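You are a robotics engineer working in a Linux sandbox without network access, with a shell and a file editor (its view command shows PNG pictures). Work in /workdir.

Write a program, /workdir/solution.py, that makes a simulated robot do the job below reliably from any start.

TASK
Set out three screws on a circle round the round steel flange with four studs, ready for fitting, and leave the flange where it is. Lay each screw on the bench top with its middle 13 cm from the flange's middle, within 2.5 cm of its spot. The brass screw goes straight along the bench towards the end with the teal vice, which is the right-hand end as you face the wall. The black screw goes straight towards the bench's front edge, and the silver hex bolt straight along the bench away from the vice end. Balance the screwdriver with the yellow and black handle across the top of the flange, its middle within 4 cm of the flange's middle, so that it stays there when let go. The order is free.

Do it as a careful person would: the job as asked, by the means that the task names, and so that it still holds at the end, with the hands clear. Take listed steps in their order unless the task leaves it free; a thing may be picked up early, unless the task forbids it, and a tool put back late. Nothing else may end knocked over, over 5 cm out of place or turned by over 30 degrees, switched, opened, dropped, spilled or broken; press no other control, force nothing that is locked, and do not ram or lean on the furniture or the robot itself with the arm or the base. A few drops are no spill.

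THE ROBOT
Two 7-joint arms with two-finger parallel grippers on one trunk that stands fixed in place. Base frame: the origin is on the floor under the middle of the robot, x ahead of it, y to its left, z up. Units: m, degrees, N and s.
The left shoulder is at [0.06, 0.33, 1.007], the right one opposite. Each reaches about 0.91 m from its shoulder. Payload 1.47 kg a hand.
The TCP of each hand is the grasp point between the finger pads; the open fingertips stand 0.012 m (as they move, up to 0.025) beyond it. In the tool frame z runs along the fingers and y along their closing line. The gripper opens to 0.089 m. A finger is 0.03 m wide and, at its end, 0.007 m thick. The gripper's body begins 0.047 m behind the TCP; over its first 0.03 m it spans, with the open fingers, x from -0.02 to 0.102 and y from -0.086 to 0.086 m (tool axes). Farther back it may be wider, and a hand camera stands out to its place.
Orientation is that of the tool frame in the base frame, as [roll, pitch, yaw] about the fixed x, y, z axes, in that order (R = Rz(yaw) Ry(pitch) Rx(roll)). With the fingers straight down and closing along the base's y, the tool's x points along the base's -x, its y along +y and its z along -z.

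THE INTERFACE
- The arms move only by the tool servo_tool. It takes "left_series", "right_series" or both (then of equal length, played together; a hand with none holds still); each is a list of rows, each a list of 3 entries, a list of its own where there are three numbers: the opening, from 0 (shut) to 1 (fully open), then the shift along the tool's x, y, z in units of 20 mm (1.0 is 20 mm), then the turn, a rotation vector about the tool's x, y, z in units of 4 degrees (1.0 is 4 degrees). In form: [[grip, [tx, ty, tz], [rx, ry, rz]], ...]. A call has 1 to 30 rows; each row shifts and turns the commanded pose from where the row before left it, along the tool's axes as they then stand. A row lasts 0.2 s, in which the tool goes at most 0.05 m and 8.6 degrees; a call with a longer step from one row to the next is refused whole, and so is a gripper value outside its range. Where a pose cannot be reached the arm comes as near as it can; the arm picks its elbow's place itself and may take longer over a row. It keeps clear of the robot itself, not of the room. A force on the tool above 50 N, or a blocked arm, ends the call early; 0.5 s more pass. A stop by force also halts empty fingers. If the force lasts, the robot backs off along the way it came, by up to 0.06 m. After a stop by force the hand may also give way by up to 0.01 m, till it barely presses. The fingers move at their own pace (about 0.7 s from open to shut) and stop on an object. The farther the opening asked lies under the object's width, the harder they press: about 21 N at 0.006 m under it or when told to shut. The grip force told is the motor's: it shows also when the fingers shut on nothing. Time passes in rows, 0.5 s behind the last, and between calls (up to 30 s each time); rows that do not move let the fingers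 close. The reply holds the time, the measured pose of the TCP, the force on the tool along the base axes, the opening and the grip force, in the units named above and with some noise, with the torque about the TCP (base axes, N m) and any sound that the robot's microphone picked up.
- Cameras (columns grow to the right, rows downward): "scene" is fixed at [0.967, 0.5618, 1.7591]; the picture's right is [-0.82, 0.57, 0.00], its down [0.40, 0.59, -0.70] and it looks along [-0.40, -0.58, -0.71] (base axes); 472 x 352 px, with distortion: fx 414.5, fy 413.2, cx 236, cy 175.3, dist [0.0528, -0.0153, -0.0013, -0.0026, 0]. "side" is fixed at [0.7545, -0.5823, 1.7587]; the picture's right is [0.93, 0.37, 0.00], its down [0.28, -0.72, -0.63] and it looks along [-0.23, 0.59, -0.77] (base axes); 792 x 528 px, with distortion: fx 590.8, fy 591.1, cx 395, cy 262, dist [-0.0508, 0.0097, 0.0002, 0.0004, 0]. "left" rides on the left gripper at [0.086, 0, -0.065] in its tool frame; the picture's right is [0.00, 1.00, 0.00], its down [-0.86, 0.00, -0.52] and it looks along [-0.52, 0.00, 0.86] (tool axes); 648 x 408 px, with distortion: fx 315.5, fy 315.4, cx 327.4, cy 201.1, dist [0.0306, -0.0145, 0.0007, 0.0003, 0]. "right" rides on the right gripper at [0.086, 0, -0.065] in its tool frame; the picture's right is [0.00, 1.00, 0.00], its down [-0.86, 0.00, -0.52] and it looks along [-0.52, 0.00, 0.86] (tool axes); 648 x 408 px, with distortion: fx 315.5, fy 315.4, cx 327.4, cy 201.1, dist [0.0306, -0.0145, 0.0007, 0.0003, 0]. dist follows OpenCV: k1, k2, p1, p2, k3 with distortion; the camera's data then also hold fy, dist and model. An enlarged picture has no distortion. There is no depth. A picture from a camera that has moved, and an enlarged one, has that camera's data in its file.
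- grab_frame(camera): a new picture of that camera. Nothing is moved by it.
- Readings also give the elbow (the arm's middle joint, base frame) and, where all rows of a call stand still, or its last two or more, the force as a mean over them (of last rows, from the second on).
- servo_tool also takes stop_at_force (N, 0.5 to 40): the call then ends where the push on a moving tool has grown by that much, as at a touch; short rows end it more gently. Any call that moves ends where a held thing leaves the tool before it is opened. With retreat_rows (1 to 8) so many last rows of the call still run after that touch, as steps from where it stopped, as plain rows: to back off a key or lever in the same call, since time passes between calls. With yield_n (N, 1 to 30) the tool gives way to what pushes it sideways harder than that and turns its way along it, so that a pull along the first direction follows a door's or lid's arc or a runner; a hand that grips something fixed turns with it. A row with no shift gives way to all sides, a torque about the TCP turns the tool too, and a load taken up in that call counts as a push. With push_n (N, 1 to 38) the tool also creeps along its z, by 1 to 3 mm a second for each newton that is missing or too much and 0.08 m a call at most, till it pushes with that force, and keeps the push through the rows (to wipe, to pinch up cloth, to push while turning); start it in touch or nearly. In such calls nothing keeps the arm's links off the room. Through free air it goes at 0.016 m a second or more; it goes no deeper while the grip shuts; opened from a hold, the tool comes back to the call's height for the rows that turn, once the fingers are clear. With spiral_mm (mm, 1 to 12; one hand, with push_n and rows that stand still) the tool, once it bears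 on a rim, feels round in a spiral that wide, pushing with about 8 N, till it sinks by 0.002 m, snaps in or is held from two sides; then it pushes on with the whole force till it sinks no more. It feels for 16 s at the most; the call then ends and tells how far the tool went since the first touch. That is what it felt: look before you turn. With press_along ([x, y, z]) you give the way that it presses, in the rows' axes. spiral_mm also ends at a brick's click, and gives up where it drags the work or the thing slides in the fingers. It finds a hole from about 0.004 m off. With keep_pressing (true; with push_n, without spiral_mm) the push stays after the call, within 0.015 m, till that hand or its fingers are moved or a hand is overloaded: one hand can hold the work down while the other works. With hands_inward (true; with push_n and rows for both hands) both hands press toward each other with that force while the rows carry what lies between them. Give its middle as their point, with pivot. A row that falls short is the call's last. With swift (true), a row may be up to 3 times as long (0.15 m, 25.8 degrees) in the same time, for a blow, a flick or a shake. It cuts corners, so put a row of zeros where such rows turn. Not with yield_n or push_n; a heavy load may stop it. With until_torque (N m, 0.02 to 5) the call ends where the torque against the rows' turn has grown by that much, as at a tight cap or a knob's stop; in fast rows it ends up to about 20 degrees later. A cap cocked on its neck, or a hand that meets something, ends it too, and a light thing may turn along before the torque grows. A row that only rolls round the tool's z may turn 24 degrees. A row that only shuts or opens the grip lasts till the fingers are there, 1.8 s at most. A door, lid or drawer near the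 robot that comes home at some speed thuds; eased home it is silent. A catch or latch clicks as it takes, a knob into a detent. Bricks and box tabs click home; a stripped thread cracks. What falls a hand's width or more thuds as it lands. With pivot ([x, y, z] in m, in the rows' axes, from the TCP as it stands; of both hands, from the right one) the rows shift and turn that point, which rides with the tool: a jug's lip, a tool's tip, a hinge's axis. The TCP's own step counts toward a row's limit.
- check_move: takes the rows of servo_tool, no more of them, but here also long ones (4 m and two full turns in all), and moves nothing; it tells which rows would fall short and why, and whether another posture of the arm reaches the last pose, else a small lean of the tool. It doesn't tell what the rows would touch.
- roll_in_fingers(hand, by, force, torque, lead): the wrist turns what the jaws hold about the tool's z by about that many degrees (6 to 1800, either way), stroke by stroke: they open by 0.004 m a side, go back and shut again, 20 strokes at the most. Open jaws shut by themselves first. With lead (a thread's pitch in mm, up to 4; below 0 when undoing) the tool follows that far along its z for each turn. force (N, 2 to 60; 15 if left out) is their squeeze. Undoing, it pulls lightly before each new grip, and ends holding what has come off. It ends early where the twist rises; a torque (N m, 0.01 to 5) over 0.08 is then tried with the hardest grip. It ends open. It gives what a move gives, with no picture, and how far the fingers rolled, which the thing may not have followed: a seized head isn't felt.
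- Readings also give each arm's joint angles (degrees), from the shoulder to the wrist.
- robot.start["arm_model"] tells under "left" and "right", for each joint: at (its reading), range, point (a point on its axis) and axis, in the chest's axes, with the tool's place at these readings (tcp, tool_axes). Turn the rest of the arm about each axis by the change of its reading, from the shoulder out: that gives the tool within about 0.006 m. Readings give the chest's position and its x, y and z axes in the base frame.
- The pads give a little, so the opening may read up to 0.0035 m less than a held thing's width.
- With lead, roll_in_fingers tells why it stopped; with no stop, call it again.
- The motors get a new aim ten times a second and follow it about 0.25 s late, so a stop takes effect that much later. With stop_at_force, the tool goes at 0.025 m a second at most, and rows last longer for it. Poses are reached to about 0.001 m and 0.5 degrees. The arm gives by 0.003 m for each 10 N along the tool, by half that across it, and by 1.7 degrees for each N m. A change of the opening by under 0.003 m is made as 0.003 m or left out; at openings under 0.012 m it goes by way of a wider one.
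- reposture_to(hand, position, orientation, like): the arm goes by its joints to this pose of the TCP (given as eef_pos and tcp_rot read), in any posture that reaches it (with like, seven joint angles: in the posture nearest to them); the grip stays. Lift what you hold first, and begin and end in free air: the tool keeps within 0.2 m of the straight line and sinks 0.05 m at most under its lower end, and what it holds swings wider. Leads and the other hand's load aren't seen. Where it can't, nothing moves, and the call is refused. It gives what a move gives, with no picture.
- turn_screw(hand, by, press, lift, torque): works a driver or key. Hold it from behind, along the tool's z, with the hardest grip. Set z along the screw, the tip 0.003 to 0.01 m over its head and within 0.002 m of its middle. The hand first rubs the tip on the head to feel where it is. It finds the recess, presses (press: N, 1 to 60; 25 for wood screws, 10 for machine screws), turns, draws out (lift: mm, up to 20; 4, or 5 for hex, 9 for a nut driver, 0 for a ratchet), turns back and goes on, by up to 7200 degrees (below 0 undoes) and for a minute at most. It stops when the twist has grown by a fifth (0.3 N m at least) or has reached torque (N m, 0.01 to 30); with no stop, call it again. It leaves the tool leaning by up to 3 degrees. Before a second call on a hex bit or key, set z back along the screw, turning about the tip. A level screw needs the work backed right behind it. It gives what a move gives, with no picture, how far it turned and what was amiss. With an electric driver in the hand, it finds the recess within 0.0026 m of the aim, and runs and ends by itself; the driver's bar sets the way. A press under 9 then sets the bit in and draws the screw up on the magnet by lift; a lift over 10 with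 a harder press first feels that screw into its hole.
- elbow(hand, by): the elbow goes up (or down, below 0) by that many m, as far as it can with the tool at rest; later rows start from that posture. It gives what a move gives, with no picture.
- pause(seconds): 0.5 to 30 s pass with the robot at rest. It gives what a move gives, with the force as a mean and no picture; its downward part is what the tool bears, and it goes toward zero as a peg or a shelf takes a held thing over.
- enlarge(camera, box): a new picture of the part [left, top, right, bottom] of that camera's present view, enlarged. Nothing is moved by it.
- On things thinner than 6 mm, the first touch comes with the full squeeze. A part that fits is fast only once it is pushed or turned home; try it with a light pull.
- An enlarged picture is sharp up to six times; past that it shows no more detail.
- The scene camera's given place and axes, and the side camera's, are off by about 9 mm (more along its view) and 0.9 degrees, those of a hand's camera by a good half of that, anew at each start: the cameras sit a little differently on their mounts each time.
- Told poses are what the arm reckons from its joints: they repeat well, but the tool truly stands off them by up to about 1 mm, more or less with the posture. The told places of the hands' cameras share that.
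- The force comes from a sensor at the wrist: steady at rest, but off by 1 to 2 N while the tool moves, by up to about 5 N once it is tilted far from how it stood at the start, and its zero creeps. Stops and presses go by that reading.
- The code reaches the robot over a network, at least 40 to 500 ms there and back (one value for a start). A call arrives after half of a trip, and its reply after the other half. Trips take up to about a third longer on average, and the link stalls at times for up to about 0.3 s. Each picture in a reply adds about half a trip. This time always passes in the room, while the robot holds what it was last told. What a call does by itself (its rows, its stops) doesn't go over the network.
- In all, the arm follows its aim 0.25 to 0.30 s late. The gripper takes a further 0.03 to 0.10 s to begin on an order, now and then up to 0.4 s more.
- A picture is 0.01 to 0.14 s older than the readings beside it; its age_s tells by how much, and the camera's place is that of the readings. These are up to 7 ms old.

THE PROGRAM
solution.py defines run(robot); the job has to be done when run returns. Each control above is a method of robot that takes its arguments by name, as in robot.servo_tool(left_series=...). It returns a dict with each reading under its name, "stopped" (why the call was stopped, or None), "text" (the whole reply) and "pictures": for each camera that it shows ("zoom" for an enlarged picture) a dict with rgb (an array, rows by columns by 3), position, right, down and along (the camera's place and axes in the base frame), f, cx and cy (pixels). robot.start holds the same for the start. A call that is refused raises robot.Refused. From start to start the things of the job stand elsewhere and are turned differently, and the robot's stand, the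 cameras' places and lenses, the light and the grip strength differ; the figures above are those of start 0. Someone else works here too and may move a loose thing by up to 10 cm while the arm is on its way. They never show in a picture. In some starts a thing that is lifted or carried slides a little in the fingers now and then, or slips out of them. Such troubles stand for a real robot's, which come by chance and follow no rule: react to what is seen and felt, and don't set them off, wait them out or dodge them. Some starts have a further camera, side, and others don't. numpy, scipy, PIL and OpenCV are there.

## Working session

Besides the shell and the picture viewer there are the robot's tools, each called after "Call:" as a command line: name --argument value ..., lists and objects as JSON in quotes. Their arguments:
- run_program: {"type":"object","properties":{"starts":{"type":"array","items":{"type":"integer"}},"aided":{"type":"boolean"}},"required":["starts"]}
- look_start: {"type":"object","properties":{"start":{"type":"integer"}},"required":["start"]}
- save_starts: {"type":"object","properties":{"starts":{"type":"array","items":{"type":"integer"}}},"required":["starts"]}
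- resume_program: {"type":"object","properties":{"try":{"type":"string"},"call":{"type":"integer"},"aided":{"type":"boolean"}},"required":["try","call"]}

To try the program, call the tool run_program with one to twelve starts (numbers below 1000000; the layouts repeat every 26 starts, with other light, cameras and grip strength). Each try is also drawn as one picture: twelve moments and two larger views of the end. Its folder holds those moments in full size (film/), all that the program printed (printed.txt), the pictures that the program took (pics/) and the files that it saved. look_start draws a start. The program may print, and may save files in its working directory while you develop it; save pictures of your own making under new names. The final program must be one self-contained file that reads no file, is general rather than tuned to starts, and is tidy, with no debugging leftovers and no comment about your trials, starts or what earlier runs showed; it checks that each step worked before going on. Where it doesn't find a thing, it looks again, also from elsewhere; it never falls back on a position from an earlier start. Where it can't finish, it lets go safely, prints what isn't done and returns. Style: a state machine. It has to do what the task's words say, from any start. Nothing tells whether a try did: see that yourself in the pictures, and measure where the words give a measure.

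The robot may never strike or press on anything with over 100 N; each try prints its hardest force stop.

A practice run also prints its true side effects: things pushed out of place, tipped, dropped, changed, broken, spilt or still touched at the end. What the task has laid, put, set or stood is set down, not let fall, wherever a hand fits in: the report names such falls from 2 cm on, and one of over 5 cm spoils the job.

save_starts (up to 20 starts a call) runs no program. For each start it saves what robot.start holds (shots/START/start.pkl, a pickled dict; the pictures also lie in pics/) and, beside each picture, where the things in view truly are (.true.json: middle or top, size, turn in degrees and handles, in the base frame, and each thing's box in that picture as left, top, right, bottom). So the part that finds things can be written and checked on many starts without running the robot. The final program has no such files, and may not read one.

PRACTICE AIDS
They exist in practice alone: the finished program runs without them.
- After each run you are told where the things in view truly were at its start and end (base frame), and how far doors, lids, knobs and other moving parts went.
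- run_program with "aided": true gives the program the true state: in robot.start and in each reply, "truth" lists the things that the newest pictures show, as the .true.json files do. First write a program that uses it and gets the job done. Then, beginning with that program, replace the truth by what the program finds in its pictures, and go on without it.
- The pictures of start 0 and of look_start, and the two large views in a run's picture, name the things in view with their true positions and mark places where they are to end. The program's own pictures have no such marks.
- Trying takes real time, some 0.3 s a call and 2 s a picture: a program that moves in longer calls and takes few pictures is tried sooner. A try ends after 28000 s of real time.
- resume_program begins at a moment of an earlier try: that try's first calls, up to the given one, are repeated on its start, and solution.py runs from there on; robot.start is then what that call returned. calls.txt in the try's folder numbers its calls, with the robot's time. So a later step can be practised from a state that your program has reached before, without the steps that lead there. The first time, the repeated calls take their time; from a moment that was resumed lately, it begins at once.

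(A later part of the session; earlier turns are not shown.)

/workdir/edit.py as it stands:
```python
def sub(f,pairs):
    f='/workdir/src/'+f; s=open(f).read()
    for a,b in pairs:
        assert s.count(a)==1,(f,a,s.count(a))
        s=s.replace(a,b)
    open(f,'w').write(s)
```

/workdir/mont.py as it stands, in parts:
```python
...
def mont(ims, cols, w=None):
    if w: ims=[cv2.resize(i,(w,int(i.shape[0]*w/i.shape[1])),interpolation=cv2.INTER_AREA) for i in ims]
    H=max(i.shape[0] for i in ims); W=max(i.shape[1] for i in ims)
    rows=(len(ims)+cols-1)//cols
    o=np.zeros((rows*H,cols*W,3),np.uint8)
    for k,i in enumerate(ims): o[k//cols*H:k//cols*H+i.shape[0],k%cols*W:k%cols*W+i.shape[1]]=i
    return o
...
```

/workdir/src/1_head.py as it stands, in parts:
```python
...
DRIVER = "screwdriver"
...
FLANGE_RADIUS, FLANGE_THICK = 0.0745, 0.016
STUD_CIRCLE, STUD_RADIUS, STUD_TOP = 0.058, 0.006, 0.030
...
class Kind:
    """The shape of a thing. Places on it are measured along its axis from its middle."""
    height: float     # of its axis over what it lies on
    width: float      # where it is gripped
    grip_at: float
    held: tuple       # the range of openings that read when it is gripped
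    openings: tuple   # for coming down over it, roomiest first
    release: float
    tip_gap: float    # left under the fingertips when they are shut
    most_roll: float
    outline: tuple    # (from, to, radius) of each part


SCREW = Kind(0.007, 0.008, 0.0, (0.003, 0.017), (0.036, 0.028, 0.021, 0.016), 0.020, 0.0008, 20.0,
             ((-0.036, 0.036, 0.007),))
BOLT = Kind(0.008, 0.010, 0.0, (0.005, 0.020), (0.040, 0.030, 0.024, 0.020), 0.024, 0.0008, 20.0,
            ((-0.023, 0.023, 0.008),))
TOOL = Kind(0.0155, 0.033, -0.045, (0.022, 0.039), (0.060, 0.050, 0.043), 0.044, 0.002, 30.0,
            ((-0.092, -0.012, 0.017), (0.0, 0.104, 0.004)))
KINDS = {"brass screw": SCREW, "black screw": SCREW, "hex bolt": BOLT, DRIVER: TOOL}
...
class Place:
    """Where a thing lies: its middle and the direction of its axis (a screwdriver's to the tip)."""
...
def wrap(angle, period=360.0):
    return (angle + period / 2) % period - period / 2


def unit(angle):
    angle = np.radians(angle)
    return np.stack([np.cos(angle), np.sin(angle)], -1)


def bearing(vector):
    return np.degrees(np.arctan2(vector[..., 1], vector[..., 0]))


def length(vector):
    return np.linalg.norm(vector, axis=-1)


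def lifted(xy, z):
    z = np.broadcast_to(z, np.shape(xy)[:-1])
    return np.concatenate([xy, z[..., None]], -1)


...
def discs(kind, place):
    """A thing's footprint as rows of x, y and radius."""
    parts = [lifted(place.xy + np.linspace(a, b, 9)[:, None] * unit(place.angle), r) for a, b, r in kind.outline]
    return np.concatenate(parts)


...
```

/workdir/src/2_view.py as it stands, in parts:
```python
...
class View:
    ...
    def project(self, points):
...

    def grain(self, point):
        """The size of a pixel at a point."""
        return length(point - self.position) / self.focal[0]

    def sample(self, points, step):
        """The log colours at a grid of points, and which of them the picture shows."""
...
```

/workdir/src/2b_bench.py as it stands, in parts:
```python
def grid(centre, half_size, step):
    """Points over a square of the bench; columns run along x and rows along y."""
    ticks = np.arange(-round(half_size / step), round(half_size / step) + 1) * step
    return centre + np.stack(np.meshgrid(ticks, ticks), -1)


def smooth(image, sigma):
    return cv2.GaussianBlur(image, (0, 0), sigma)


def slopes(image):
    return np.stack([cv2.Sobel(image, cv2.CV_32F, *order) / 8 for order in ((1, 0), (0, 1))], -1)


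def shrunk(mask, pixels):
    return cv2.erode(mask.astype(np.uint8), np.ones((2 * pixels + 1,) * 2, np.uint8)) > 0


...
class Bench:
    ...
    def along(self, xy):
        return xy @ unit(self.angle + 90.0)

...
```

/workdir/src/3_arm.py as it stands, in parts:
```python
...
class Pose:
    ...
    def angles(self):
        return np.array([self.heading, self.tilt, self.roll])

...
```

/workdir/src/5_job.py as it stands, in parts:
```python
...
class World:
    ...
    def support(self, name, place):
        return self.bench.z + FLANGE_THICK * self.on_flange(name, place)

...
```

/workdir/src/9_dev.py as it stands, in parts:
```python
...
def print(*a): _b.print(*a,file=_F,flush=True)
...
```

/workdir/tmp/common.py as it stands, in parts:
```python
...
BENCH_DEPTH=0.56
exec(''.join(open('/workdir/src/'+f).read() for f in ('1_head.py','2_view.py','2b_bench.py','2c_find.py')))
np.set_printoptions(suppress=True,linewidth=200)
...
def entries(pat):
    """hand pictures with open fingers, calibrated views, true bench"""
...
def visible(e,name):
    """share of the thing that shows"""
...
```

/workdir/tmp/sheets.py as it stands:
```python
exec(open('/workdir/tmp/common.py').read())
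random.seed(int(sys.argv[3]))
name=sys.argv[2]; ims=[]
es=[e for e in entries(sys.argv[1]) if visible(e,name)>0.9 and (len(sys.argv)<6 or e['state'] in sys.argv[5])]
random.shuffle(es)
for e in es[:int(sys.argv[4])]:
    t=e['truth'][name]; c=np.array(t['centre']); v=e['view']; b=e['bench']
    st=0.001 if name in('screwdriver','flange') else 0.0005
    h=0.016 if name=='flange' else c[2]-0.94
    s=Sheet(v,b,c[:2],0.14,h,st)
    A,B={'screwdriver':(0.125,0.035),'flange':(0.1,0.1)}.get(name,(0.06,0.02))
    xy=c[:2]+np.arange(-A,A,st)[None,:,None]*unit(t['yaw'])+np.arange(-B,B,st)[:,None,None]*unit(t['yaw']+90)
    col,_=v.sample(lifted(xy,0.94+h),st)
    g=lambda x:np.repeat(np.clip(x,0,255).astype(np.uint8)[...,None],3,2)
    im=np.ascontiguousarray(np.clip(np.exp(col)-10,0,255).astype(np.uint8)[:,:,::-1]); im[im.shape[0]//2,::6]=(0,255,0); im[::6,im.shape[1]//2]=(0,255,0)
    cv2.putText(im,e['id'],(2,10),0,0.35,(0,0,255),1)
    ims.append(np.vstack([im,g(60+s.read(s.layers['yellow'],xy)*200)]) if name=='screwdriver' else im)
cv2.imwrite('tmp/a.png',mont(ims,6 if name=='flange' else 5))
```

View /workdir/tmp/a.png

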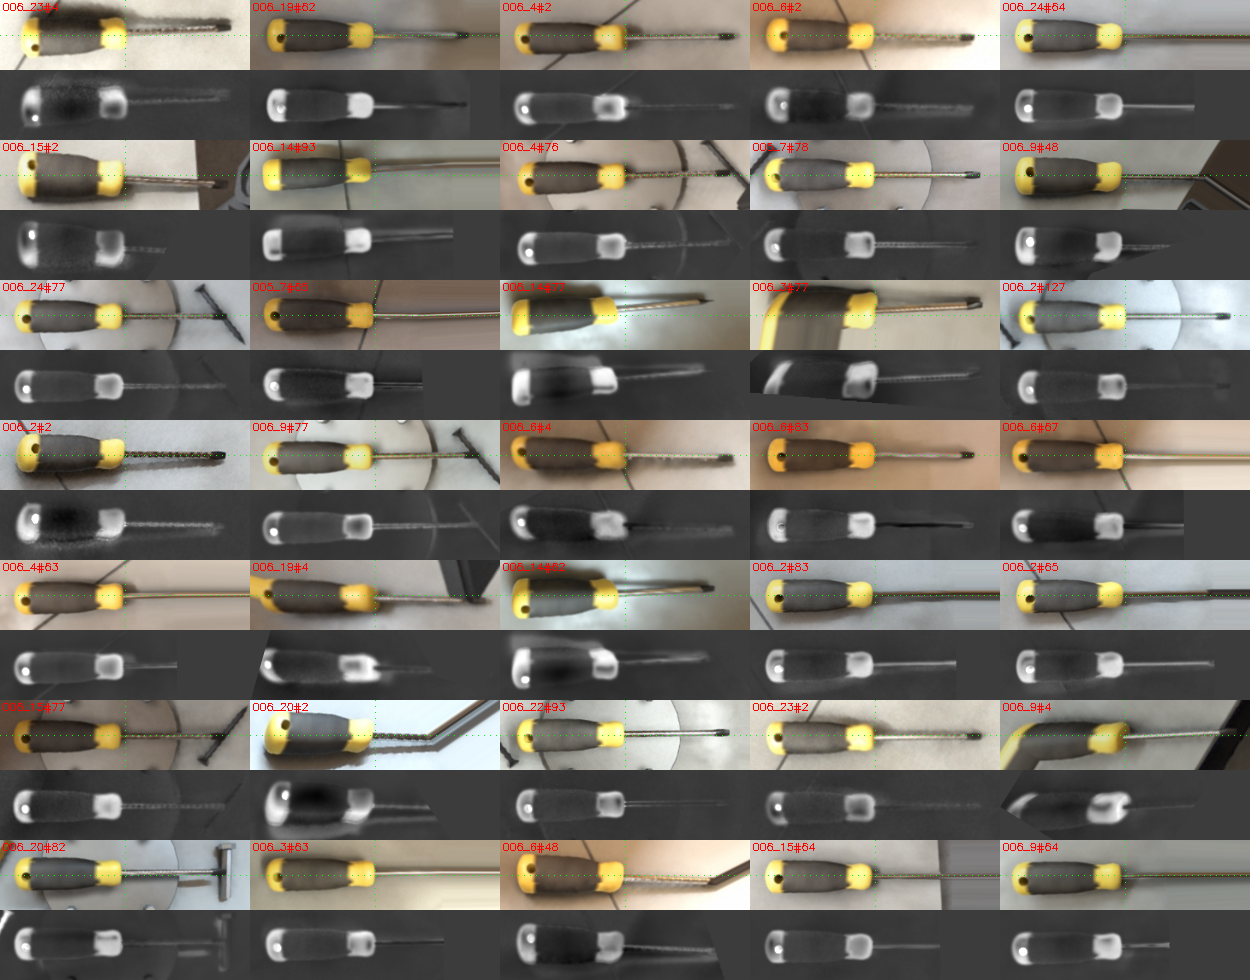

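```bash
cd /workdir; cat > src/2c_find.py <<'E'


class Sheet:
    """A view laid flat on a plane over the bench, as layers that tell how it differs from the bare top."""

    def __init__(self, view, bench, centre, half_size, height, step):
        self.points, self.step = grid(centre, half_size, step), step
        colours, seen = view.sample(lifted(self.points, bench.z + height), step)
        depth = bench.depth(self.points)
        self.top = seen & (depth > 0.012) & (depth < BENCH_DEPTH)
        change = (colours - self.bare_top(colours)) * self.top[..., None]
        dark, yellow = -change.mean(-1), change[..., :2].mean(-1) - change[..., 2]
        self.rise = slopes(smooth(colours.mean(-1), 0.001 / step)) * shrunk(self.top, 2)[..., None] * 0.004 / step
        self.layers = {"seen": self.top.astype(np.float32), "yellow": np.tanh(yellow / 0.45),
                       "black": np.tanh(np.maximum(0.0, dark - 2.0 * np.maximum(0.0, yellow - 0.1)) / 0.9),
                       "busy": np.tanh((length(self.rise) + 0.3 * np.abs(dark)) / 0.3)}

    def bare_top(self, colours):
        weight, window = self.top.astype(np.float32), (round(0.15 / self.step),) * 2
        nearby = cv2.blur(colours * weight[..., None], window) / (cv2.blur(weight, window)[..., None] + 1e-4)
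        filled = np.clip(45.0 * np.where(self.top[..., None], colours, nearby), 0, 255).astype(np.uint8)
        middle = cv2.medianBlur(filled, 2 * round(0.06 / self.step) + 1)
        return smooth(middle.astype(np.float32) + 0.5, 0.004 / self.step) / 45.0

    def read(self, layer, xy):
        pixels = ((xy - self.points[0, 0]) / self.step).astype(np.float32)
        return cv2.remap(layer, pixels, None, cv2.INTER_LINEAR)

    def best(self, score, places, angles):
        """The place and angle at which a pattern scores highest."""
        found = Place(places[0], angles[0], -np.inf)
        for angle in angles:
            def box(layer, start, end, near, far):
                """The mean of a layer over a rectangle in the pattern's own axes, for each place."""
                ticks = [np.linspace(a, b, round(abs(b - a) / (1.6 * self.step)) + 1) for a, b in ((start, end), (near, far))]
                offsets = ticks[0][:, None, None] * unit(angle) + ticks[1][:, None] * unit(angle + 90.0)
                return self.read(self.layers[layer], places[:, None] + offsets.reshape(-1, 2)).mean(1)

            scores = score(box)
            if scores.max() > found.score:
                found = Place(places[np.argmax(scores)], angle, float(scores.max()))
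        return found


def band(box, layer, start, end, width, margin=0.002):
    """How far a layer stands out in a strip along the axis, over strips on both sides of it."""
    near, far = width + margin, width + margin + 0.006
    sides = box(layer, start, end, near, far) + box(layer, start, end, -far, -near)
    return box(layer, start, end, -width, width) - sides / 2


def bar_score(box, layer, half, width):
    """How well a layer shows a bar that is even along its length and has clear sides and ends."""
    cuts = np.linspace(-half, half, 4)
    parts = [band(box, layer, start, end, width, 0.004) for start, end in zip(cuts, cuts[1:])]
    ends = [box(layer, side * (half + 0.003), side * (half + 0.018), -width, width) for side in (1, -1)]
    return (np.min(parts, 0) + 2.0 * np.mean(parts, 0)) / 3.0 - np.max(np.maximum(ends, 0.0), 0)


def brass_score(box):
    return bar_score(box, "yellow", 0.041, 0.003)


def black_score(box):
    return bar_score(box, "black", 0.041, 0.003)


def bolt_score(box):
    return bar_score(box, "busy", 0.032, 0.008)


def driver_score(box):
    butt, collar = band(box, "yellow", -0.106, -0.091, 0.013), band(box, "yellow", -0.025, -0.003, 0.012)
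    grip = band(box, "black", -0.085, -0.032, 0.015, 0.005) - np.maximum(0.0, box("yellow", -0.085, -0.032, -0.01, 0.01) - 0.3)
    shaft = band(box, "busy", 0.006, 0.06, 0.004, 0.004) - band(box, "busy", -0.16, -0.115, 0.004, 0.004)
    parts = [butt, collar, grip]
    return (np.min(parts, 0) + 2.0 * np.mean(parts, 0)) / 3.0 * (0.8 + 0.4 * shaft)


PATTERNS = {DRIVER: (driver_score, 360.0), "brass screw": (brass_score, 180.0),
            "black screw": (black_score, 180.0), "hex bolt": (bolt_score, 180.0)}
E
cat > tmp/scores.py <<'E'
exec(open('/workdir/tmp/common.py').read())
import collections
R=collections.defaultdict(list)
for e in entries(sys.argv[1]):
    for n in KINDS:
        if visible(e,n)<1: continue
        t=e['truth'][n]; c=np.array(t['centre'])
        s=Sheet(e['view'],e['bench'],c[:2],0.18,c[2]-0.94 if n==DRIVER else 0.005,0.0015)
        for k,(f,per) in PATTERNS.items():
            if k!=n and len(sys.argv)<3: continue
            if k==DRIVER and n!=DRIVER: continue
            if k==n or n!=DRIVER: pl=grid(c[:2],0.015,0.0015).reshape(-1,2)
            else: pl=np.concatenate([grid(c[:2]+a*unit(t['yaw']),0.02,0.002).reshape(-1,2) for a in (-0.08,-0.04,0,0.04,0.08)])
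            p=s.best(f,pl,t['yaw']+np.arange(-8,9,2.))
            d=p.xy-c[:2]
            r=(p.score,d@unit(t['yaw'])*1e3,d@unit(t['yaw']+90)*1e3,p.angle-t['yaw'],e['id'])
            R[n,k,''].append(r)
            if k==n and e['state']=='approach' and length(c-e['view'].position)<0.22: R[n,k,'hover'].append(r)
for (n,k,w),r in sorted(R.items()):
    a=np.array([x[:4] for x in r]); o=np.argsort(a[:,0])
    print(f'{n:12} as {k:12} {w} n={len(a)}',np.percentile(a[:,0],[0,5,50,95,100]).round(2), [r[i][4] for i in (o[:4] if n==k else o[-3:])])
    if n==k: print('      along',np.percentile(a[:,1],[0,5,50,95,100]).round(1),'across',np.percentile(a[:,2],[0,5,50,95,100]).round(1),'ang',np.percentile(a[:,3],[0,5,50,95,100]).round(1))
E
time python tmp/scores.py "005_start7 006*" x
```

```text
black screw  as black screw   n=94 [0.35 0.4  0.51 0.62 0.71] ['006_19#75', '006_19#59', '006_19#43', '006_15#77']
      along [-9.  -7.5 -5.2 -0.6  4.5] across [-4.5 -3.   1.4  3.9 12. ] ang [-4. -2.  0.  2.  4.]
black screw  as black screw  hover n=17 [0.44 0.47 0.52 0.63 0.63] ['006_15#48', '005_7#30', '006_3#30', '006_6#31']
      along [-7.5 -7.5 -6.  -2.1 -2.1] across [-1.5 -0.4  0.   1.6  2.1] ang [0. 0. 0. 2. 2.]
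black screw  as brass screw   n=94 [0.   0.01 0.03 0.09 0.12] ['005_7#11', '006_9#48', '005_7#78']
black screw  as hex bolt      n=94 [0.09 0.12 0.25 0.32 0.38] ['006_20#32', '006_15#2', '006_20#6']
brass screw  as black screw   n=74 [0.05 0.06 0.16 0.25 0.31] ['005_7#4', '006_6#8', '006_24#8']
brass screw  as brass screw   n=74 [0.46 0.53 0.69 0.73 0.77] ['006_24#6', '006_15#6', '006_2#14', '006_3#14']
      along [-9.  -9.  -4.7 -1.5  0. ] across [-3.  -3.  -0.   1.6  4.5] ang [-2.  -2.   0.   0.7  2. ]
brass screw  as brass screw  hover n=13 [0.51 0.52 0.58 0.65 0.67] ['006_2#14', '006_3#14', '006_22#14', '005_7#14']
      along [-7.5 -7.5 -6.  -4.5 -4.5] across [-3.  -3.  -1.5  1.2  3. ] ang [0. 0. 0. 0. 0.]
brass screw  as hex bolt      n=74 [0.01 0.09 0.2  0.28 0.32] ['006_2#14', '006_20#6', '006_15#6']
hex bolt     as black screw   n=67 [0.09 0.12 0.24 0.36 0.38] ['006_14#27', '006_4#4', '006_22#2']
hex bolt     as brass screw   n=67 [-0.    0.02  0.04  0.15  0.2 ] ['006_14#59', '006_14#106', '006_6#4']
hex bolt     as hex bolt      n=67 [0.18 0.2  0.34 0.46 0.53] ['006_15#61', '006_3#2', '005_7#46', '006_24#48']
      along [-6.  -4.4 -0.   3.  12. ] across [-7.5 -6.   2.6  7.1 10.5] ang [-8. -6.  0.  6.  8.]
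hex bolt     as hex bolt     hover n=13 [0.19 0.2  0.33 0.38 0.39] ['005_7#46', '006_24#48', '006_4#47', '006_20#48']
      along [-1.5 -1.2  0.   2.1  3. ] across [-3.  -1.2  1.5  3.2  3.2] ang [-6.  -4.8  0.   2.8  4. ]
screwdriver  as black screw   n=53 [0.13 0.15 0.22 0.41 0.51] ['006_2#65', '006_2#83', '006_20#67']
screwdriver  as brass screw   n=53 [0.08 0.1  0.16 0.25 0.28] ['005_7#78', '006_3#77', '006_19#4']
screwdriver  as hex bolt      n=53 [-0.12 -0.1   0.    0.15  0.31] ['006_2#80', '006_14#6', '006_20#67']
screwdriver  as screwdriver   n=53 [0.27 0.34 0.47 0.61 0.64] ['006_20#2', '006_6#48', '006_14#62', '006_15#2']
      along [-8.  -6.8 -3.   1.9  5.4] across [-14.3  -9.4   0.5   3.7  13.3] ang [-8. -4.  0.  2.  2.]
screwdriver  as screwdriver  hover n=21 [0.37 0.42 0.49 0.55 0.57] ['006_22#63', '006_14#77', '006_20#67', '006_6#67']
      along [-6.7 -6.5 -3.3  1.5  1.9] across [-10.2  -7.    0.8   3.4   3.5] ang [-8. -4.  0.  2.  2.]
real	1m1.976s
user	1m1.988s
sys	0m1.367s
```

```bash
cd /workdir; sed -i 's/ims.append(np.vstack.*/ims.append(np.vstack([im,g(60+s.read(s.layers[{"screwdriver":"yellow","brass screw":"yellow","black screw":"black"}.get(name,"busy")],xy)*200)]) if name!="flange" else im)/' tmp/sheets.py
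python tmp/sheets.py "005_start7 006*" "black screw" 0 10 approach; cp tmp/a.png tmp/b.png; python tmp/sheets.py "005_start7 006*" "brass screw" 0 10 approach; cp tmp/a.png tmp/c.png;  python tmp/sheets.py "005_start7 006*" "hex bolt" 0 15 approach; python -c "
import cv2,numpy as np
cv2.imwrite('tmp/a.png',np.vstack([cv2.imread('tmp/%s.png'%c) for c in 'bca']))"
```

```text
(no output)
```

View /workdir/tmp/a.png

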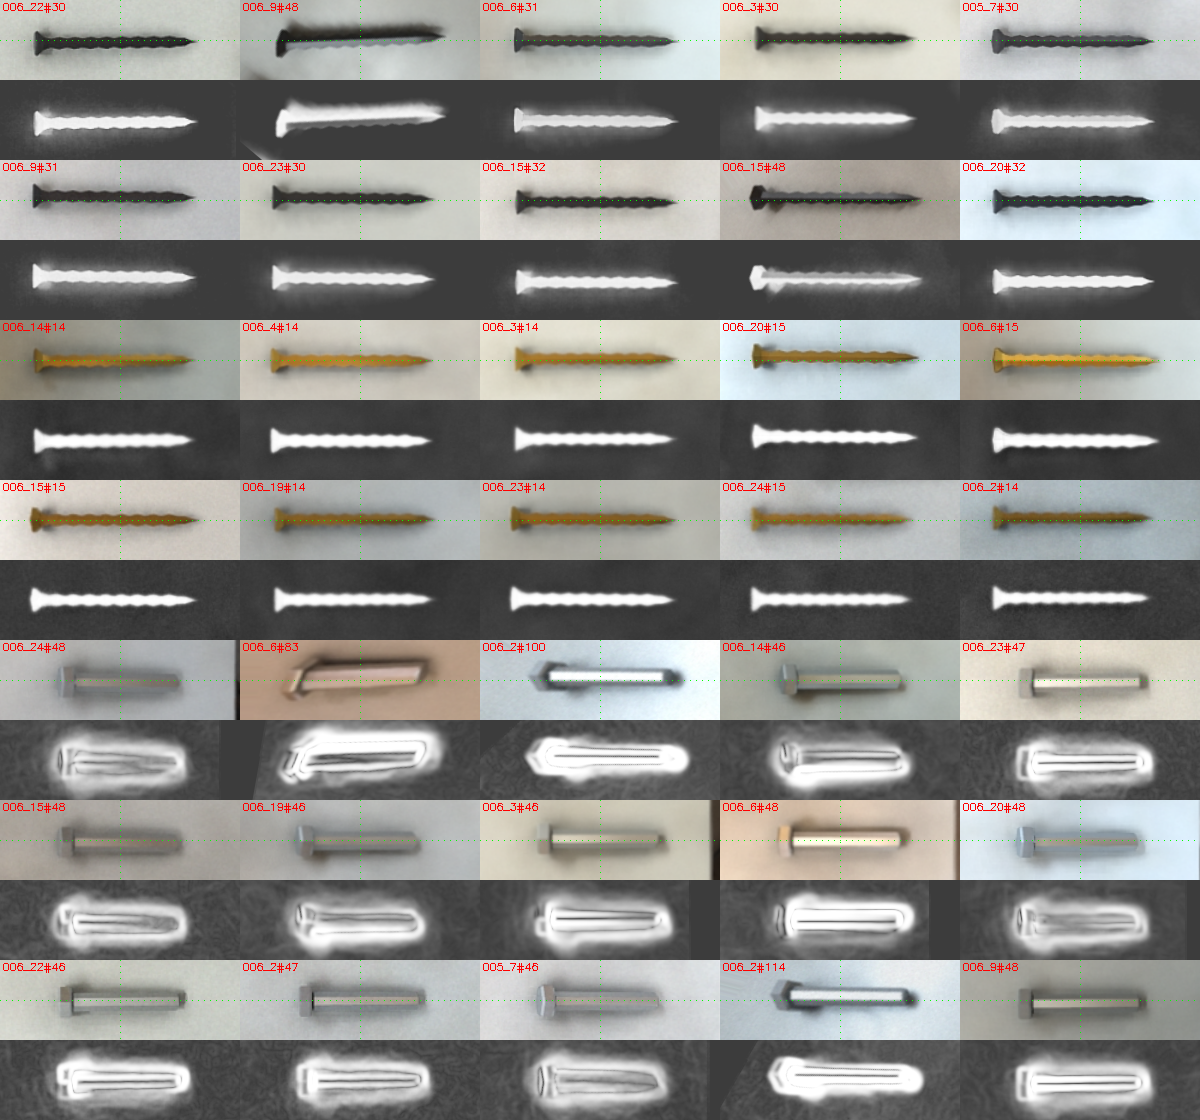

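```bash
cd /workdir; cat > src/2c_find.py <<'E'


class Sheet:
    """A view laid flat on a plane over the bench, as layers that tell how it differs from the bare top."""

    def __init__(self, view, bench, centre, half_size, height, step):
        self.view, self.z, self.step = view, bench.z + height, step
        self.points = grid(centre, half_size, step)
        colours, seen = view.sample(lifted(self.points, self.z), step)
        depth = bench.depth(self.points)
        self.top = seen & (depth > 0.012) & (depth < BENCH_DEPTH)
        change = (colours - self.bare_top(colours)) * self.top[..., None]
        dark, yellow = -change.mean(-1), change[..., :2].mean(-1) - change[..., 2]
        rise = slopes(smooth(colours.mean(-1), 0.001 / step)) * shrunk(self.top, 2)[..., None] * 0.004 / step
        edges = np.tanh(length(rise) / 0.12)[..., None] * unit(2.0 * bearing(rise))
        self.layers = {"seen": self.top.astype(np.float32), "edges": smooth(edges, 0.7),
                       "yellow": np.tanh(yellow / 0.45), "busy": np.tanh((length(rise) + 0.3 * np.abs(dark)) / 0.35),
                       "black": np.tanh(np.maximum(0.0, dark - 2.0 * np.maximum(0.0, yellow - 0.1)) / 0.9)}

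    def bare_top(self, colours):
        weight, window = self.top.astype(np.float32), (round(0.15 / self.step),) * 2
        nearby = cv2.blur(colours * weight[..., None], window) / (cv2.blur(weight, window)[..., None] + 1e-4)
        filled = np.clip(45.0 * np.where(self.top[..., None], colours, nearby), 0, 255).astype(np.uint8)
        middle = cv2.medianBlur(filled, 2 * round(0.06 / self.step) + 1)
        return smooth(middle.astype(np.float32) + 0.5, 0.004 / self.step) / 45.0

    def read(self, layer, xy):
        pixels = ((xy - self.points[0, 0]) / self.step).astype(np.float32)
        return cv2.remap(self.layers[layer], pixels, None, cv2.INTER_LINEAR)

    def where(self, share, taken, count):
        """The points outside the taken discs at which a share is largest."""
        points, share = self.points[self.top], share[self.top]
        for x, y, radius in taken:
            share = np.where(length(points - [x, y]) < radius, -np.inf, share)
        return points[np.argsort(-share)[:count]]

    def best(self, score, places, angles):
        """The place and angle at which a pattern scores highest."""
        found = Place(self.points[0, 0], 0.0, -np.inf)
        for angle in angles if len(places) else ():
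            def box(layer, start, end, near, far):
                """The mean of a layer over a rectangle in the pattern's own axes, for each place."""
                ticks = [np.linspace(a, b, round(abs(b - a) / (1.6 * self.step)) + 1) for a, b in ((start, end), (near, far))]
                offsets = ticks[0][:, None, None] * unit(angle) + ticks[1][:, None] * unit(angle + 90.0)
                return self.read(layer, places[:, None] + offsets.reshape(-1, 2)).mean(1)

            scores = score(box)
            if scores.max() > found.score:
                found = Place(places[np.argmax(scores)], angle, float(scores.max()))
        return found

    def roundness(self, centres, radius, count):
        """How much of a circle round each centre runs along an edge."""
        angles = np.linspace(0.0, 360.0, count, endpoint=False)
        return np.sum(self.read("edges", centres[:, None] + radius * unit(angles)) * unit(2.0 * angles), -1).mean(1)


def band(box, layer, start, end, width, margin):
    """How far a layer stands out in a strip along the axis, over strips on both sides of it."""
    near, far = width + margin, width + margin + 0.006
    sides = box(layer, start, end, near, far) + box(layer, start, end, -far, -near)
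    return box(layer, start, end, -width, width) - sides / 2


def evenly(parts):
    return (np.min(parts, 0) + np.mean(parts, 0)) / 2


def screw_score(box, layer):
    shank = evenly([band(box, layer, *part, 0.003, 0.004) for part in ((-0.043, -0.025), (-0.025, 0.016), (0.016, 0.034))])
    head = box(layer, -0.043, -0.038, -0.007, 0.007) - box(layer, 0.029, 0.034, -0.007, 0.007)
    beyond = np.maximum(box(layer, -0.058, -0.046, -0.003, 0.003), box(layer, 0.040, 0.054, -0.003, 0.003))
    return shank + 0.15 * head - np.maximum(beyond, 0.0)


def brass_score(box):
    return screw_score(box, "yellow") / 0.65


def black_score(box):
    return screw_score(box, "black") / 0.55


def bolt_score(box):
    body = evenly([band(box, "busy", *part, 0.008, 0.007) for part in ((-0.032, -0.011), (-0.011, 0.011), (0.011, 0.032))])
    beyond = box("busy", -0.048, -0.036, -0.005, 0.005) + box("busy", 0.036, 0.048, -0.005, 0.005)
    return (body - 0.6 * beyond) / 0.4


def driver_score(box):
    butt, collar = band(box, "yellow", -0.104, -0.091, 0.013, 0.004), band(box, "yellow", -0.025, -0.003, 0.012, 0.002)
    grip = band(box, "black", -0.085, -0.032, 0.014, 0.006) - np.maximum(0.0, box("yellow", -0.085, -0.032, -0.01, 0.01) - 0.3)
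    shaft = band(box, "busy", 0.006, 0.06, 0.004, 0.004) - band(box, "busy", -0.16, -0.115, 0.004, 0.004)
    return evenly([butt, collar, grip]) * (0.8 + 0.4 * shaft) / 0.5


# For each thing: its score, the layer that marks its middle, the turn after which it looks the same.
PATTERNS = {DRIVER: (driver_score, "yellow", 360.0), "brass screw": (brass_score, "yellow", 360.0),
            "black screw": (black_score, "black", 360.0), "hex bolt": (bolt_score, "busy", 180.0)}


def find_thing(name, sheet, bench, taken, support):
    """The best match for a thing on a sheet, made exact on a finer sheet at the thing's own height."""
    score, layer, period = PATTERNS[name]
    spread = 0.012 if name == DRIVER else 0.002
    places = sheet.where(smooth(sheet.layers[layer], spread / sheet.step), taken, 2500)
    place = sheet.best(score, places, np.arange(0.0, period, 7.5))
    if place.score < 0.3:
        return place
    z = support(name, place) + KINDS[name].seen_at
    middle = sheet.view.along_ray(place.xy, sheet.z, z)
    fine = Sheet(sheet.view, bench, middle, 0.16 if name == DRIVER else 0.1, z - bench.z, 0.001)
    turns = place.angle + np.add.outer(np.arange(0.0, period, 180.0), np.arange(-9.0, 10.0, 3.0)).ravel()
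    place = fine.best(score, grid(middle, 0.012, 0.002).reshape(-1, 2), turns)
    return fine.best(score, grid(place.xy, 0.002, 0.0005).reshape(-1, 2), place.angle + np.arange(-2.0, 2.5, 1.0))


def find_flange(sheet, bench):
    """The best match for the flange's rim and studs; its angle points midway between two studs."""
    places = sheet.points[::2, ::2][sheet.top[::2, ::2]]
    if not len(places):
        return Place(sheet.points[0, 0], 0.0, -np.inf)
    middle = places[np.argmax(sheet.roundness(places, FLANGE_RADIUS, 48))]
    fine = Sheet(sheet.view, bench, middle, 0.11, FLANGE_THICK, 0.001)
    places = grid(middle, 0.01, 0.001).reshape(-1, 2)
    rim = fine.roundness(places, FLANGE_RADIUS, 96)
    angles = np.arange(0.0, 360.0, 2.0)
    tops = fine.view.along_ray(places + STUD_CIRCLE * unit(angles + 45.0)[:, None], bench.z + STUD_TOP, fine.z)
    studs = np.array([fine.roundness(top, STUD_RADIUS, 12) for top in tops]).reshape(4, -1, len(places)).mean(0)
    scores = 0.7 * rim + 0.5 * studs
    turn, index = np.unravel_index(np.argmax(scores), scores.shape)
    return Place(places[index], angles[turn], float(scores.max()))
E
python - <<'E'
from edit import sub
sub('2_view.py',[('''    def grain(self, point):''','''    def along_ray(self, xy, z, other_z):
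        """Where the line of sight through a point crosses another height."""
        return self.position[:2] + (xy - self.position[:2]) * (self.position[2] - other_z) / (self.position[2] - z)

    def grain(self, point):''')])
sub('1_head.py',[("    height: float     # of its axis over what it lies on\n","    height: float     # of its thickest part's axis over what it lies on\n    seen_at: float    # the same for its middle\n"),
("Kind(0.007, 0.008,","Kind(0.007, 0.005, 0.008,"),("Kind(0.008, 0.010,","Kind(0.008, 0.007, 0.010,"),("Kind(0.0155, 0.033,","Kind(0.0155, 0.0155, 0.033,")])
E
cat > tmp/full.py <<'E'
exec(open('/workdir/tmp/common.py').read())
import collections,multiprocessing as mp
cv2.setNumThreads(1)
def one(e):
    t0=time.time()
    v,b,T=e['view'],e['bench'],e['truth']; out=[]
    h=v.position[2]-b.z; c=v.position[:2]+v.axes[2,:2]/-v.axes[2,2]*h; half=min(0.45,1.3*h)
    if not b.depth(c)>-0.3: return out
    high=Sheet(v,b,c,half,0.02,0.003); low=Sheet(v,b,c,half,0.006,0.002)
    F={'flange':find_flange(high,b)}
    fl=np.array(T['flange']['centre'][:2])
    sup=lambda n,p: b.z+0.016*(length(p.xy+KINDS[n].grip_at*unit(p.angle)-fl)<0.0745)
    taken=np.zeros((0,3))
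    for n in PATTERNS:
        F[n]=p=find_thing(n,high if n==DRIVER else low,b,taken,sup)
        if p.score>0.55: taken=np.concatenate([taken,discs(KINDS[n],p)+[0,0,0.004]])
        if n==DRIVER: taken=np.concatenate([taken,[[*fl,0.08]]])
    for n,p in F.items():
        t=T[n]; d=p.xy-t['centre'][:2]; da=wrap(p.angle-t['yaw'],{'flange':90,'hex bolt':180}.get(n,360))
        near=min(((length(p.xy-T[k]['centre'][:2]),k) for k in T if 'centre' in T[k]))
        out.append(dict(n=n,id=e['id'],state=e['state'],score=p.score,al=d@unit(t['yaw'])*1e3,ac=d@unit(t['yaw']+90)*1e3,da=da,vis=visible(e,n),ok=length(d)<0.03,
           dist=length(np.array(t['centre'])-v.position),obl=np.degrees(np.arctan2(length(p.xy-v.position[:2]),h)),near=near[1] if near[0]<0.08 else f'{b.along(p.xy):.2f},{b.depth(p.xy):.2f}',time=time.time()-t0,xy=p.xy,angle=p.angle))
    return out
if __name__=='__main__':
    es=list(entries(sys.argv[1]))
    with mp.Pool(2) as P: R=sum(P.map(one,es,4),[])
    pickle.dump(R,open('tmp/full.pkl','wb'))
E
cat > tmp/rep.py <<'E'
import pickle,numpy as np
np.set_printoptions(suppress=True,linewidth=200)
R=pickle.load(open('/workdir/tmp/full.pkl','rb'))
print('time',np.percentile([r['time'] for r in R],[50,100]))
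P=lambda x:np.percentile(x,[0,5,50,95,100]).round(2 if np.abs(x).max()<3 else 1)
for n in dict.fromkeys(r['n'] for r in R):
    r=[x for x in R if x['n']==n]; good=[x for x in r if x['ok'] and x['vis']==1]
    print('==',n,len(good),'score',P([x['score'] for x in good]),[(x['id'],round(x['score'],2),round(x['obl'])) for x in sorted(good,key=lambda x:x['score'])[:4]])
    for nm,g in(('all',good),('hover',[x for x in good if x['dist']<0.23]),('inspect',[x for x in good if x['state']=='inspect']),('partial',[x for x in r if x['ok'] and x['vis']<1 and x['score']>(0.55 if n!='flange' else 0.3)])):
        if g: print('   ',nm,len(g),'al',P([x['al'] for x in g]),'ac',P([x['ac'] for x in g]),'da',P([x['da'] for x in g]))
    print('    missed',[(x['id'],round(x['score'],2),round(x['dist'],2)) for x in r if not x['ok'] and x['vis']==1][:8])
    print('    false',[(x['id'],round(x['score'],2),x['near'],round(x['obl'])) for x in sorted([x for x in r if not x['ok']],key=lambda x:-x['score'])[:7]])
E
time python tmp/full.py "005_start7 006*"; python tmp/rep.py
```

```text
time [3.7903161  5.30167103]
== flange 83 score [0.58 0.62 0.76 0.86 0.89] [('006_2#127', 0.58, 1), ('006_9#77', 0.59, 9), ('006_3#93', 0.6, 2), ('006_24#77', 0.61, 0)]
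    all 83 al [-5.1 -3.4 -1.7  0.3  6.2] ac [-3.9 -3.1 -0.5  2.1  2.9] da [-2.  -1.   0.   1.9  2. ]
    inspect 74 al [-3.8 -3.3 -1.6  0.2  1.6] ac [-3.9 -3.2 -0.7  1.7  2.9] da [-2. -1.  0.  2.  2.]
    partial 10 al [-0.9  0.4  9.5 15.7 16.1] ac [-7.1 -7.   1.4 10.4 12.2] da [-16.  -10.6  -0.5   2.    2. ]
    missed []
    false [('005_7#65', 0.26, '0.38,0.46', 24), ('006_2#83', 0.25, '0.53,0.27', 13), ('006_6#4', 0.25, 'screwdriver', 33), ('005_7#62', 0.25, 'screwdriver', 28), ('006_14#62', 0.24, 'screwdriver', 36), ('006_20#67', 0.23, 'screwdriver', 21), ('006_6#48', 0.23, 'screwdriver', 36)]
== screwdriver 53 score [0.57 0.71 1.01 1.36 1.43] [('006_6#48', 0.57, 33), ('006_20#2', 0.62, 41), ('006_14#62', 0.67, 32), ('006_2#2', 0.74, 35)]
    all 53 al [-7.8 -6.8 -2.7  1.9  3.7] ac [-13.7  -9.5   0.9   5.2  15. ] da [-7.5 -5.   0.   2.   3. ]
    hover 23 al [-6.8 -6.4 -2.7  1.7  2.1] ac [-10.7  -8.3   0.9   4.    5.9] da [-7.5 -5.9  0.   1.   2. ]
    inspect 14 al [-5.8 -5.6 -3.2  2.2  2.9] ac [-10.4  -6.3   0.3   1.5   1.8] da [-2.5 -2.2  0.   1.7  3. ]
    partial 2 al [-3.5 -3.4 -2.3 -1.2 -1.1] ac [3.8 4.1 6.8 9.5 9.8] da [-5.  -4.6 -1.   2.6  3. ]
    missed []
    false [('006_3#2', 0.9, '0.27,0.24', 17), ('005_7#4', 0.74, '0.33,0.33', 38), ('006_14#2', 0.5, '0.56,0.10', 41), ('006_24#4', 0.42, '0.64,0.13', 29), ('006_3#8', 0.4, '-0.78,0.16', 43), ('006_2#8', 0.38, '-0.85,0.08', 45), ('006_2#47', 0.23, '0.35,0.16', 25)]
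== brass screw 74 score [0.86 0.98 1.28 1.35 1.42] [('006_24#6', 0.86, 14), ('006_6#61', 0.93, 33), ('006_6#80', 0.94, 33), ('006_6#96', 0.94, 33)]
    all 74 al [-5.1 -3.5 -0.4  3.2  5.6] ac [-2.8 -2.3  0.1  1.8  4.5] da [-2.   -2.    0.    1.35  2.  ]
    hover 13 al [-1.71 -1.64 -0.46  0.54  0.55] ac [-1.82 -1.69 -0.67  0.85  1.65] da [-1.  -0.4  0.   0.   0. ]
    inspect 40 al [-3.8 -1.6 -0.   3.5  5.6] ac [-2.29 -1.8   0.44  1.7   2.56] da [-2. -2. -1.  1.  1.]
    partial 25 al [-19.4 -13.9  -1.8   1.2   2.3] ac [-5.1 -4.9 -1.8  1.   2.2] da [ -3.   -3.   -3.    0.5 179.5]
    missed []
    false [('006_14#8', 0.49, 'brass screw', 29), ('006_6#67', 0.46, 'screwdriver', 3), ('005_7#62', 0.45, '0.36,0.36', 21), ('006_9#48', 0.45, 'screwdriver', 37), ('005_7#30', 0.45, 'brass screw', 32), ('006_14#62', 0.44, '0.55,0.11', 24), ('006_20#11', 0.43, 'screwdriver', 47)]
== black screw 93 score [0.72 0.88 1.12 1.33 1.48] [('006_19#75', 0.72, 26), ('006_19#43', 0.77, 26), ('006_6#96', 0.81, 15), ('006_6#61', 0.85, 15)]
    all 93 al [-4.5 -3.  -0.6  3.1  8.1] ac [-4.5 -2.7  0.9  3.8 11.7] da [-4.  -1.7  0.5  2.5  3.5]
    hover 17 al [-2.17 -1.96 -0.44  1.11  1.48] ac [-1.6  -1.31  0.33  1.67  2.81] da [-1.  -0.2  0.   1.2  2. ]
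    inspect 46 al [-3.7 -2.5 -0.8  1.6  3.5] ac [-2.5 -2.3  1.6  3.6  4.1] da [-2.  -1.5  0.5  2.5  3.5]
    partial 17 al [-19.  -16.5  -8.    5.2  16.1] ac [-5.7 -4.5 -0.3  2.9  4.4] da [-178.5 -178.5   -1.    38.8  176. ]
    missed [('006_19#59', 0.78, np.float64(0.3))]
    false [('006_20#67', 1.13, 'screwdriver', 29), ('006_19#11', 0.78, 'screwdriver', 45), ('006_19#59', 0.78, 'screwdriver', 45), ('006_19#27', 0.77, 'screwdriver', 45), ('006_22#46', 0.71, 'screwdriver', 46), ('006_22#2', 0.69, 'hex bolt', 33), ('006_4#4', 0.69, 'hex bolt', 45)]
== hex bolt 45 score [0.78 0.84 1.14 1.41 1.45] [('006_3#2', 0.78, 13), ('006_6#2', 0.82, 11), ('005_7#78', 0.84, 27), ('005_7#59', 0.85, 27)]
    all 45 al [-7.1 -2.   0.8  4.3  6.7] ac [-4.9 -3.3  2.7  8.8 11.6] da [-8.  -6.5  1.   6.2  7.5]
    hover 10 al [-0.4 -0.3  1.6  2.8  3.1] ac [-2.26 -1.63  1.53  2.19  2.26] da [-6.5 -5.2  0.   2.6  4. ]
    inspect 22 al [-7.1 -5.5  0.1  3.4  4.3] ac [1.8 1.9 4.5 8.9 9.1] da [-8.  -7.9  1.5  4.5  7. ]
    partial 13 al [-8.5 -8.3 -5.8  6.  16.3] ac [ 4.5  4.6  6.3 12.3 15.4] da [-0.5  0.7  4.  12.8 14. ]
    missed [('005_7#46', 1.24, np.float64(0.19)), ('006_14#6', 0.86, np.float64(0.38)), ('006_14#11', 1.43, np.float64(0.4)), ('006_14#27', 1.39, np.float64(0.4)), ('006_2#4', 0.85, np.float64(0.47)), ('006_2#100', 0.92, np.float64(0.25)), ('006_2#114', 1.36, np.float64(0.22)), ('006_20#2', 0.85, np.float64(0.39))]
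    false [('006_23#14', 1.77, 'black screw', 36), ('006_24#31', 1.57, 'flange', 36), ('006_14#11', 1.43, 'black screw', 34), ('006_22#43', 1.41, 'tape', 44), ('006_22#77', 1.41, 'tape', 44), ('006_14#27', 1.39, 'black screw', 34), ('006_22#93', 1.38, 'tape', 44)]
real	5m59.298s
user	11m20.776s
sys	0m1.993s
```

```bash
cd /workdir; cat > tmp/showbad.py <<'E'
exec(open('/workdir/tmp/common.py').read())
R=pickle.load(open('/workdir/tmp/full.pkl','rb')); n=sys.argv[2]; k=int(sys.argv[3])
if len(sys.argv)>4: bad=sorted([x for x in R if x['n']==n and x['ok'] and x['vis']==1],key=lambda x:-abs(x['ac']) if sys.argv[4]=='ac' else x['score'])[:k]
else: bad=sorted([x for x in R if x['n']==n and not x['ok']],key=lambda x:-x['score'])[:k]
ids={x['id']:x for x in bad}; ims={}
for e in entries(sys.argv[1]):
    if e['id'] in ids:
        x=ids[e['id']]; v=e['view']; im=v.rgb[...,::-1].copy(); im[v.clear==0]=im[v.clear==0]//2+np.array([60,0,0],np.uint8)
        L={'screwdriver':0.107,'hex bolt':0.03}.get(n,0.042); z=0.956 if n in('screwdriver','flange') else 0.946
        a,c=unit(x['angle']),unit(x['angle']+90)
        cv2.polylines(im,[v.project(lifted(x['xy']+np.array([-L*a-0.02*c,L*a-0.02*c,(L+0.02)*a,L*a+0.02*c,-L*a+0.02*c]),z)).astype(np.int32)],True,(0,0,255),1)
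        px=v.project(lifted(x['xy'],z)); im=cv2.getRectSubPix(im,(260,200),(float(px[0]),float(px[1])))
        cv2.putText(im,f"{e['id']} {x['score']:.2f} o{x['obl']:.0f} {x['ac']:.0f}",(3,14),0,0.5,(0,255,0),1); ims[e['id']]=im
cv2.imwrite('tmp/a.png',mont([ims[x['id']] for x in bad],5))
E
python tmp/showbad.py "005_start7 006*" "hex bolt" 25
```

```text
(no output)
```

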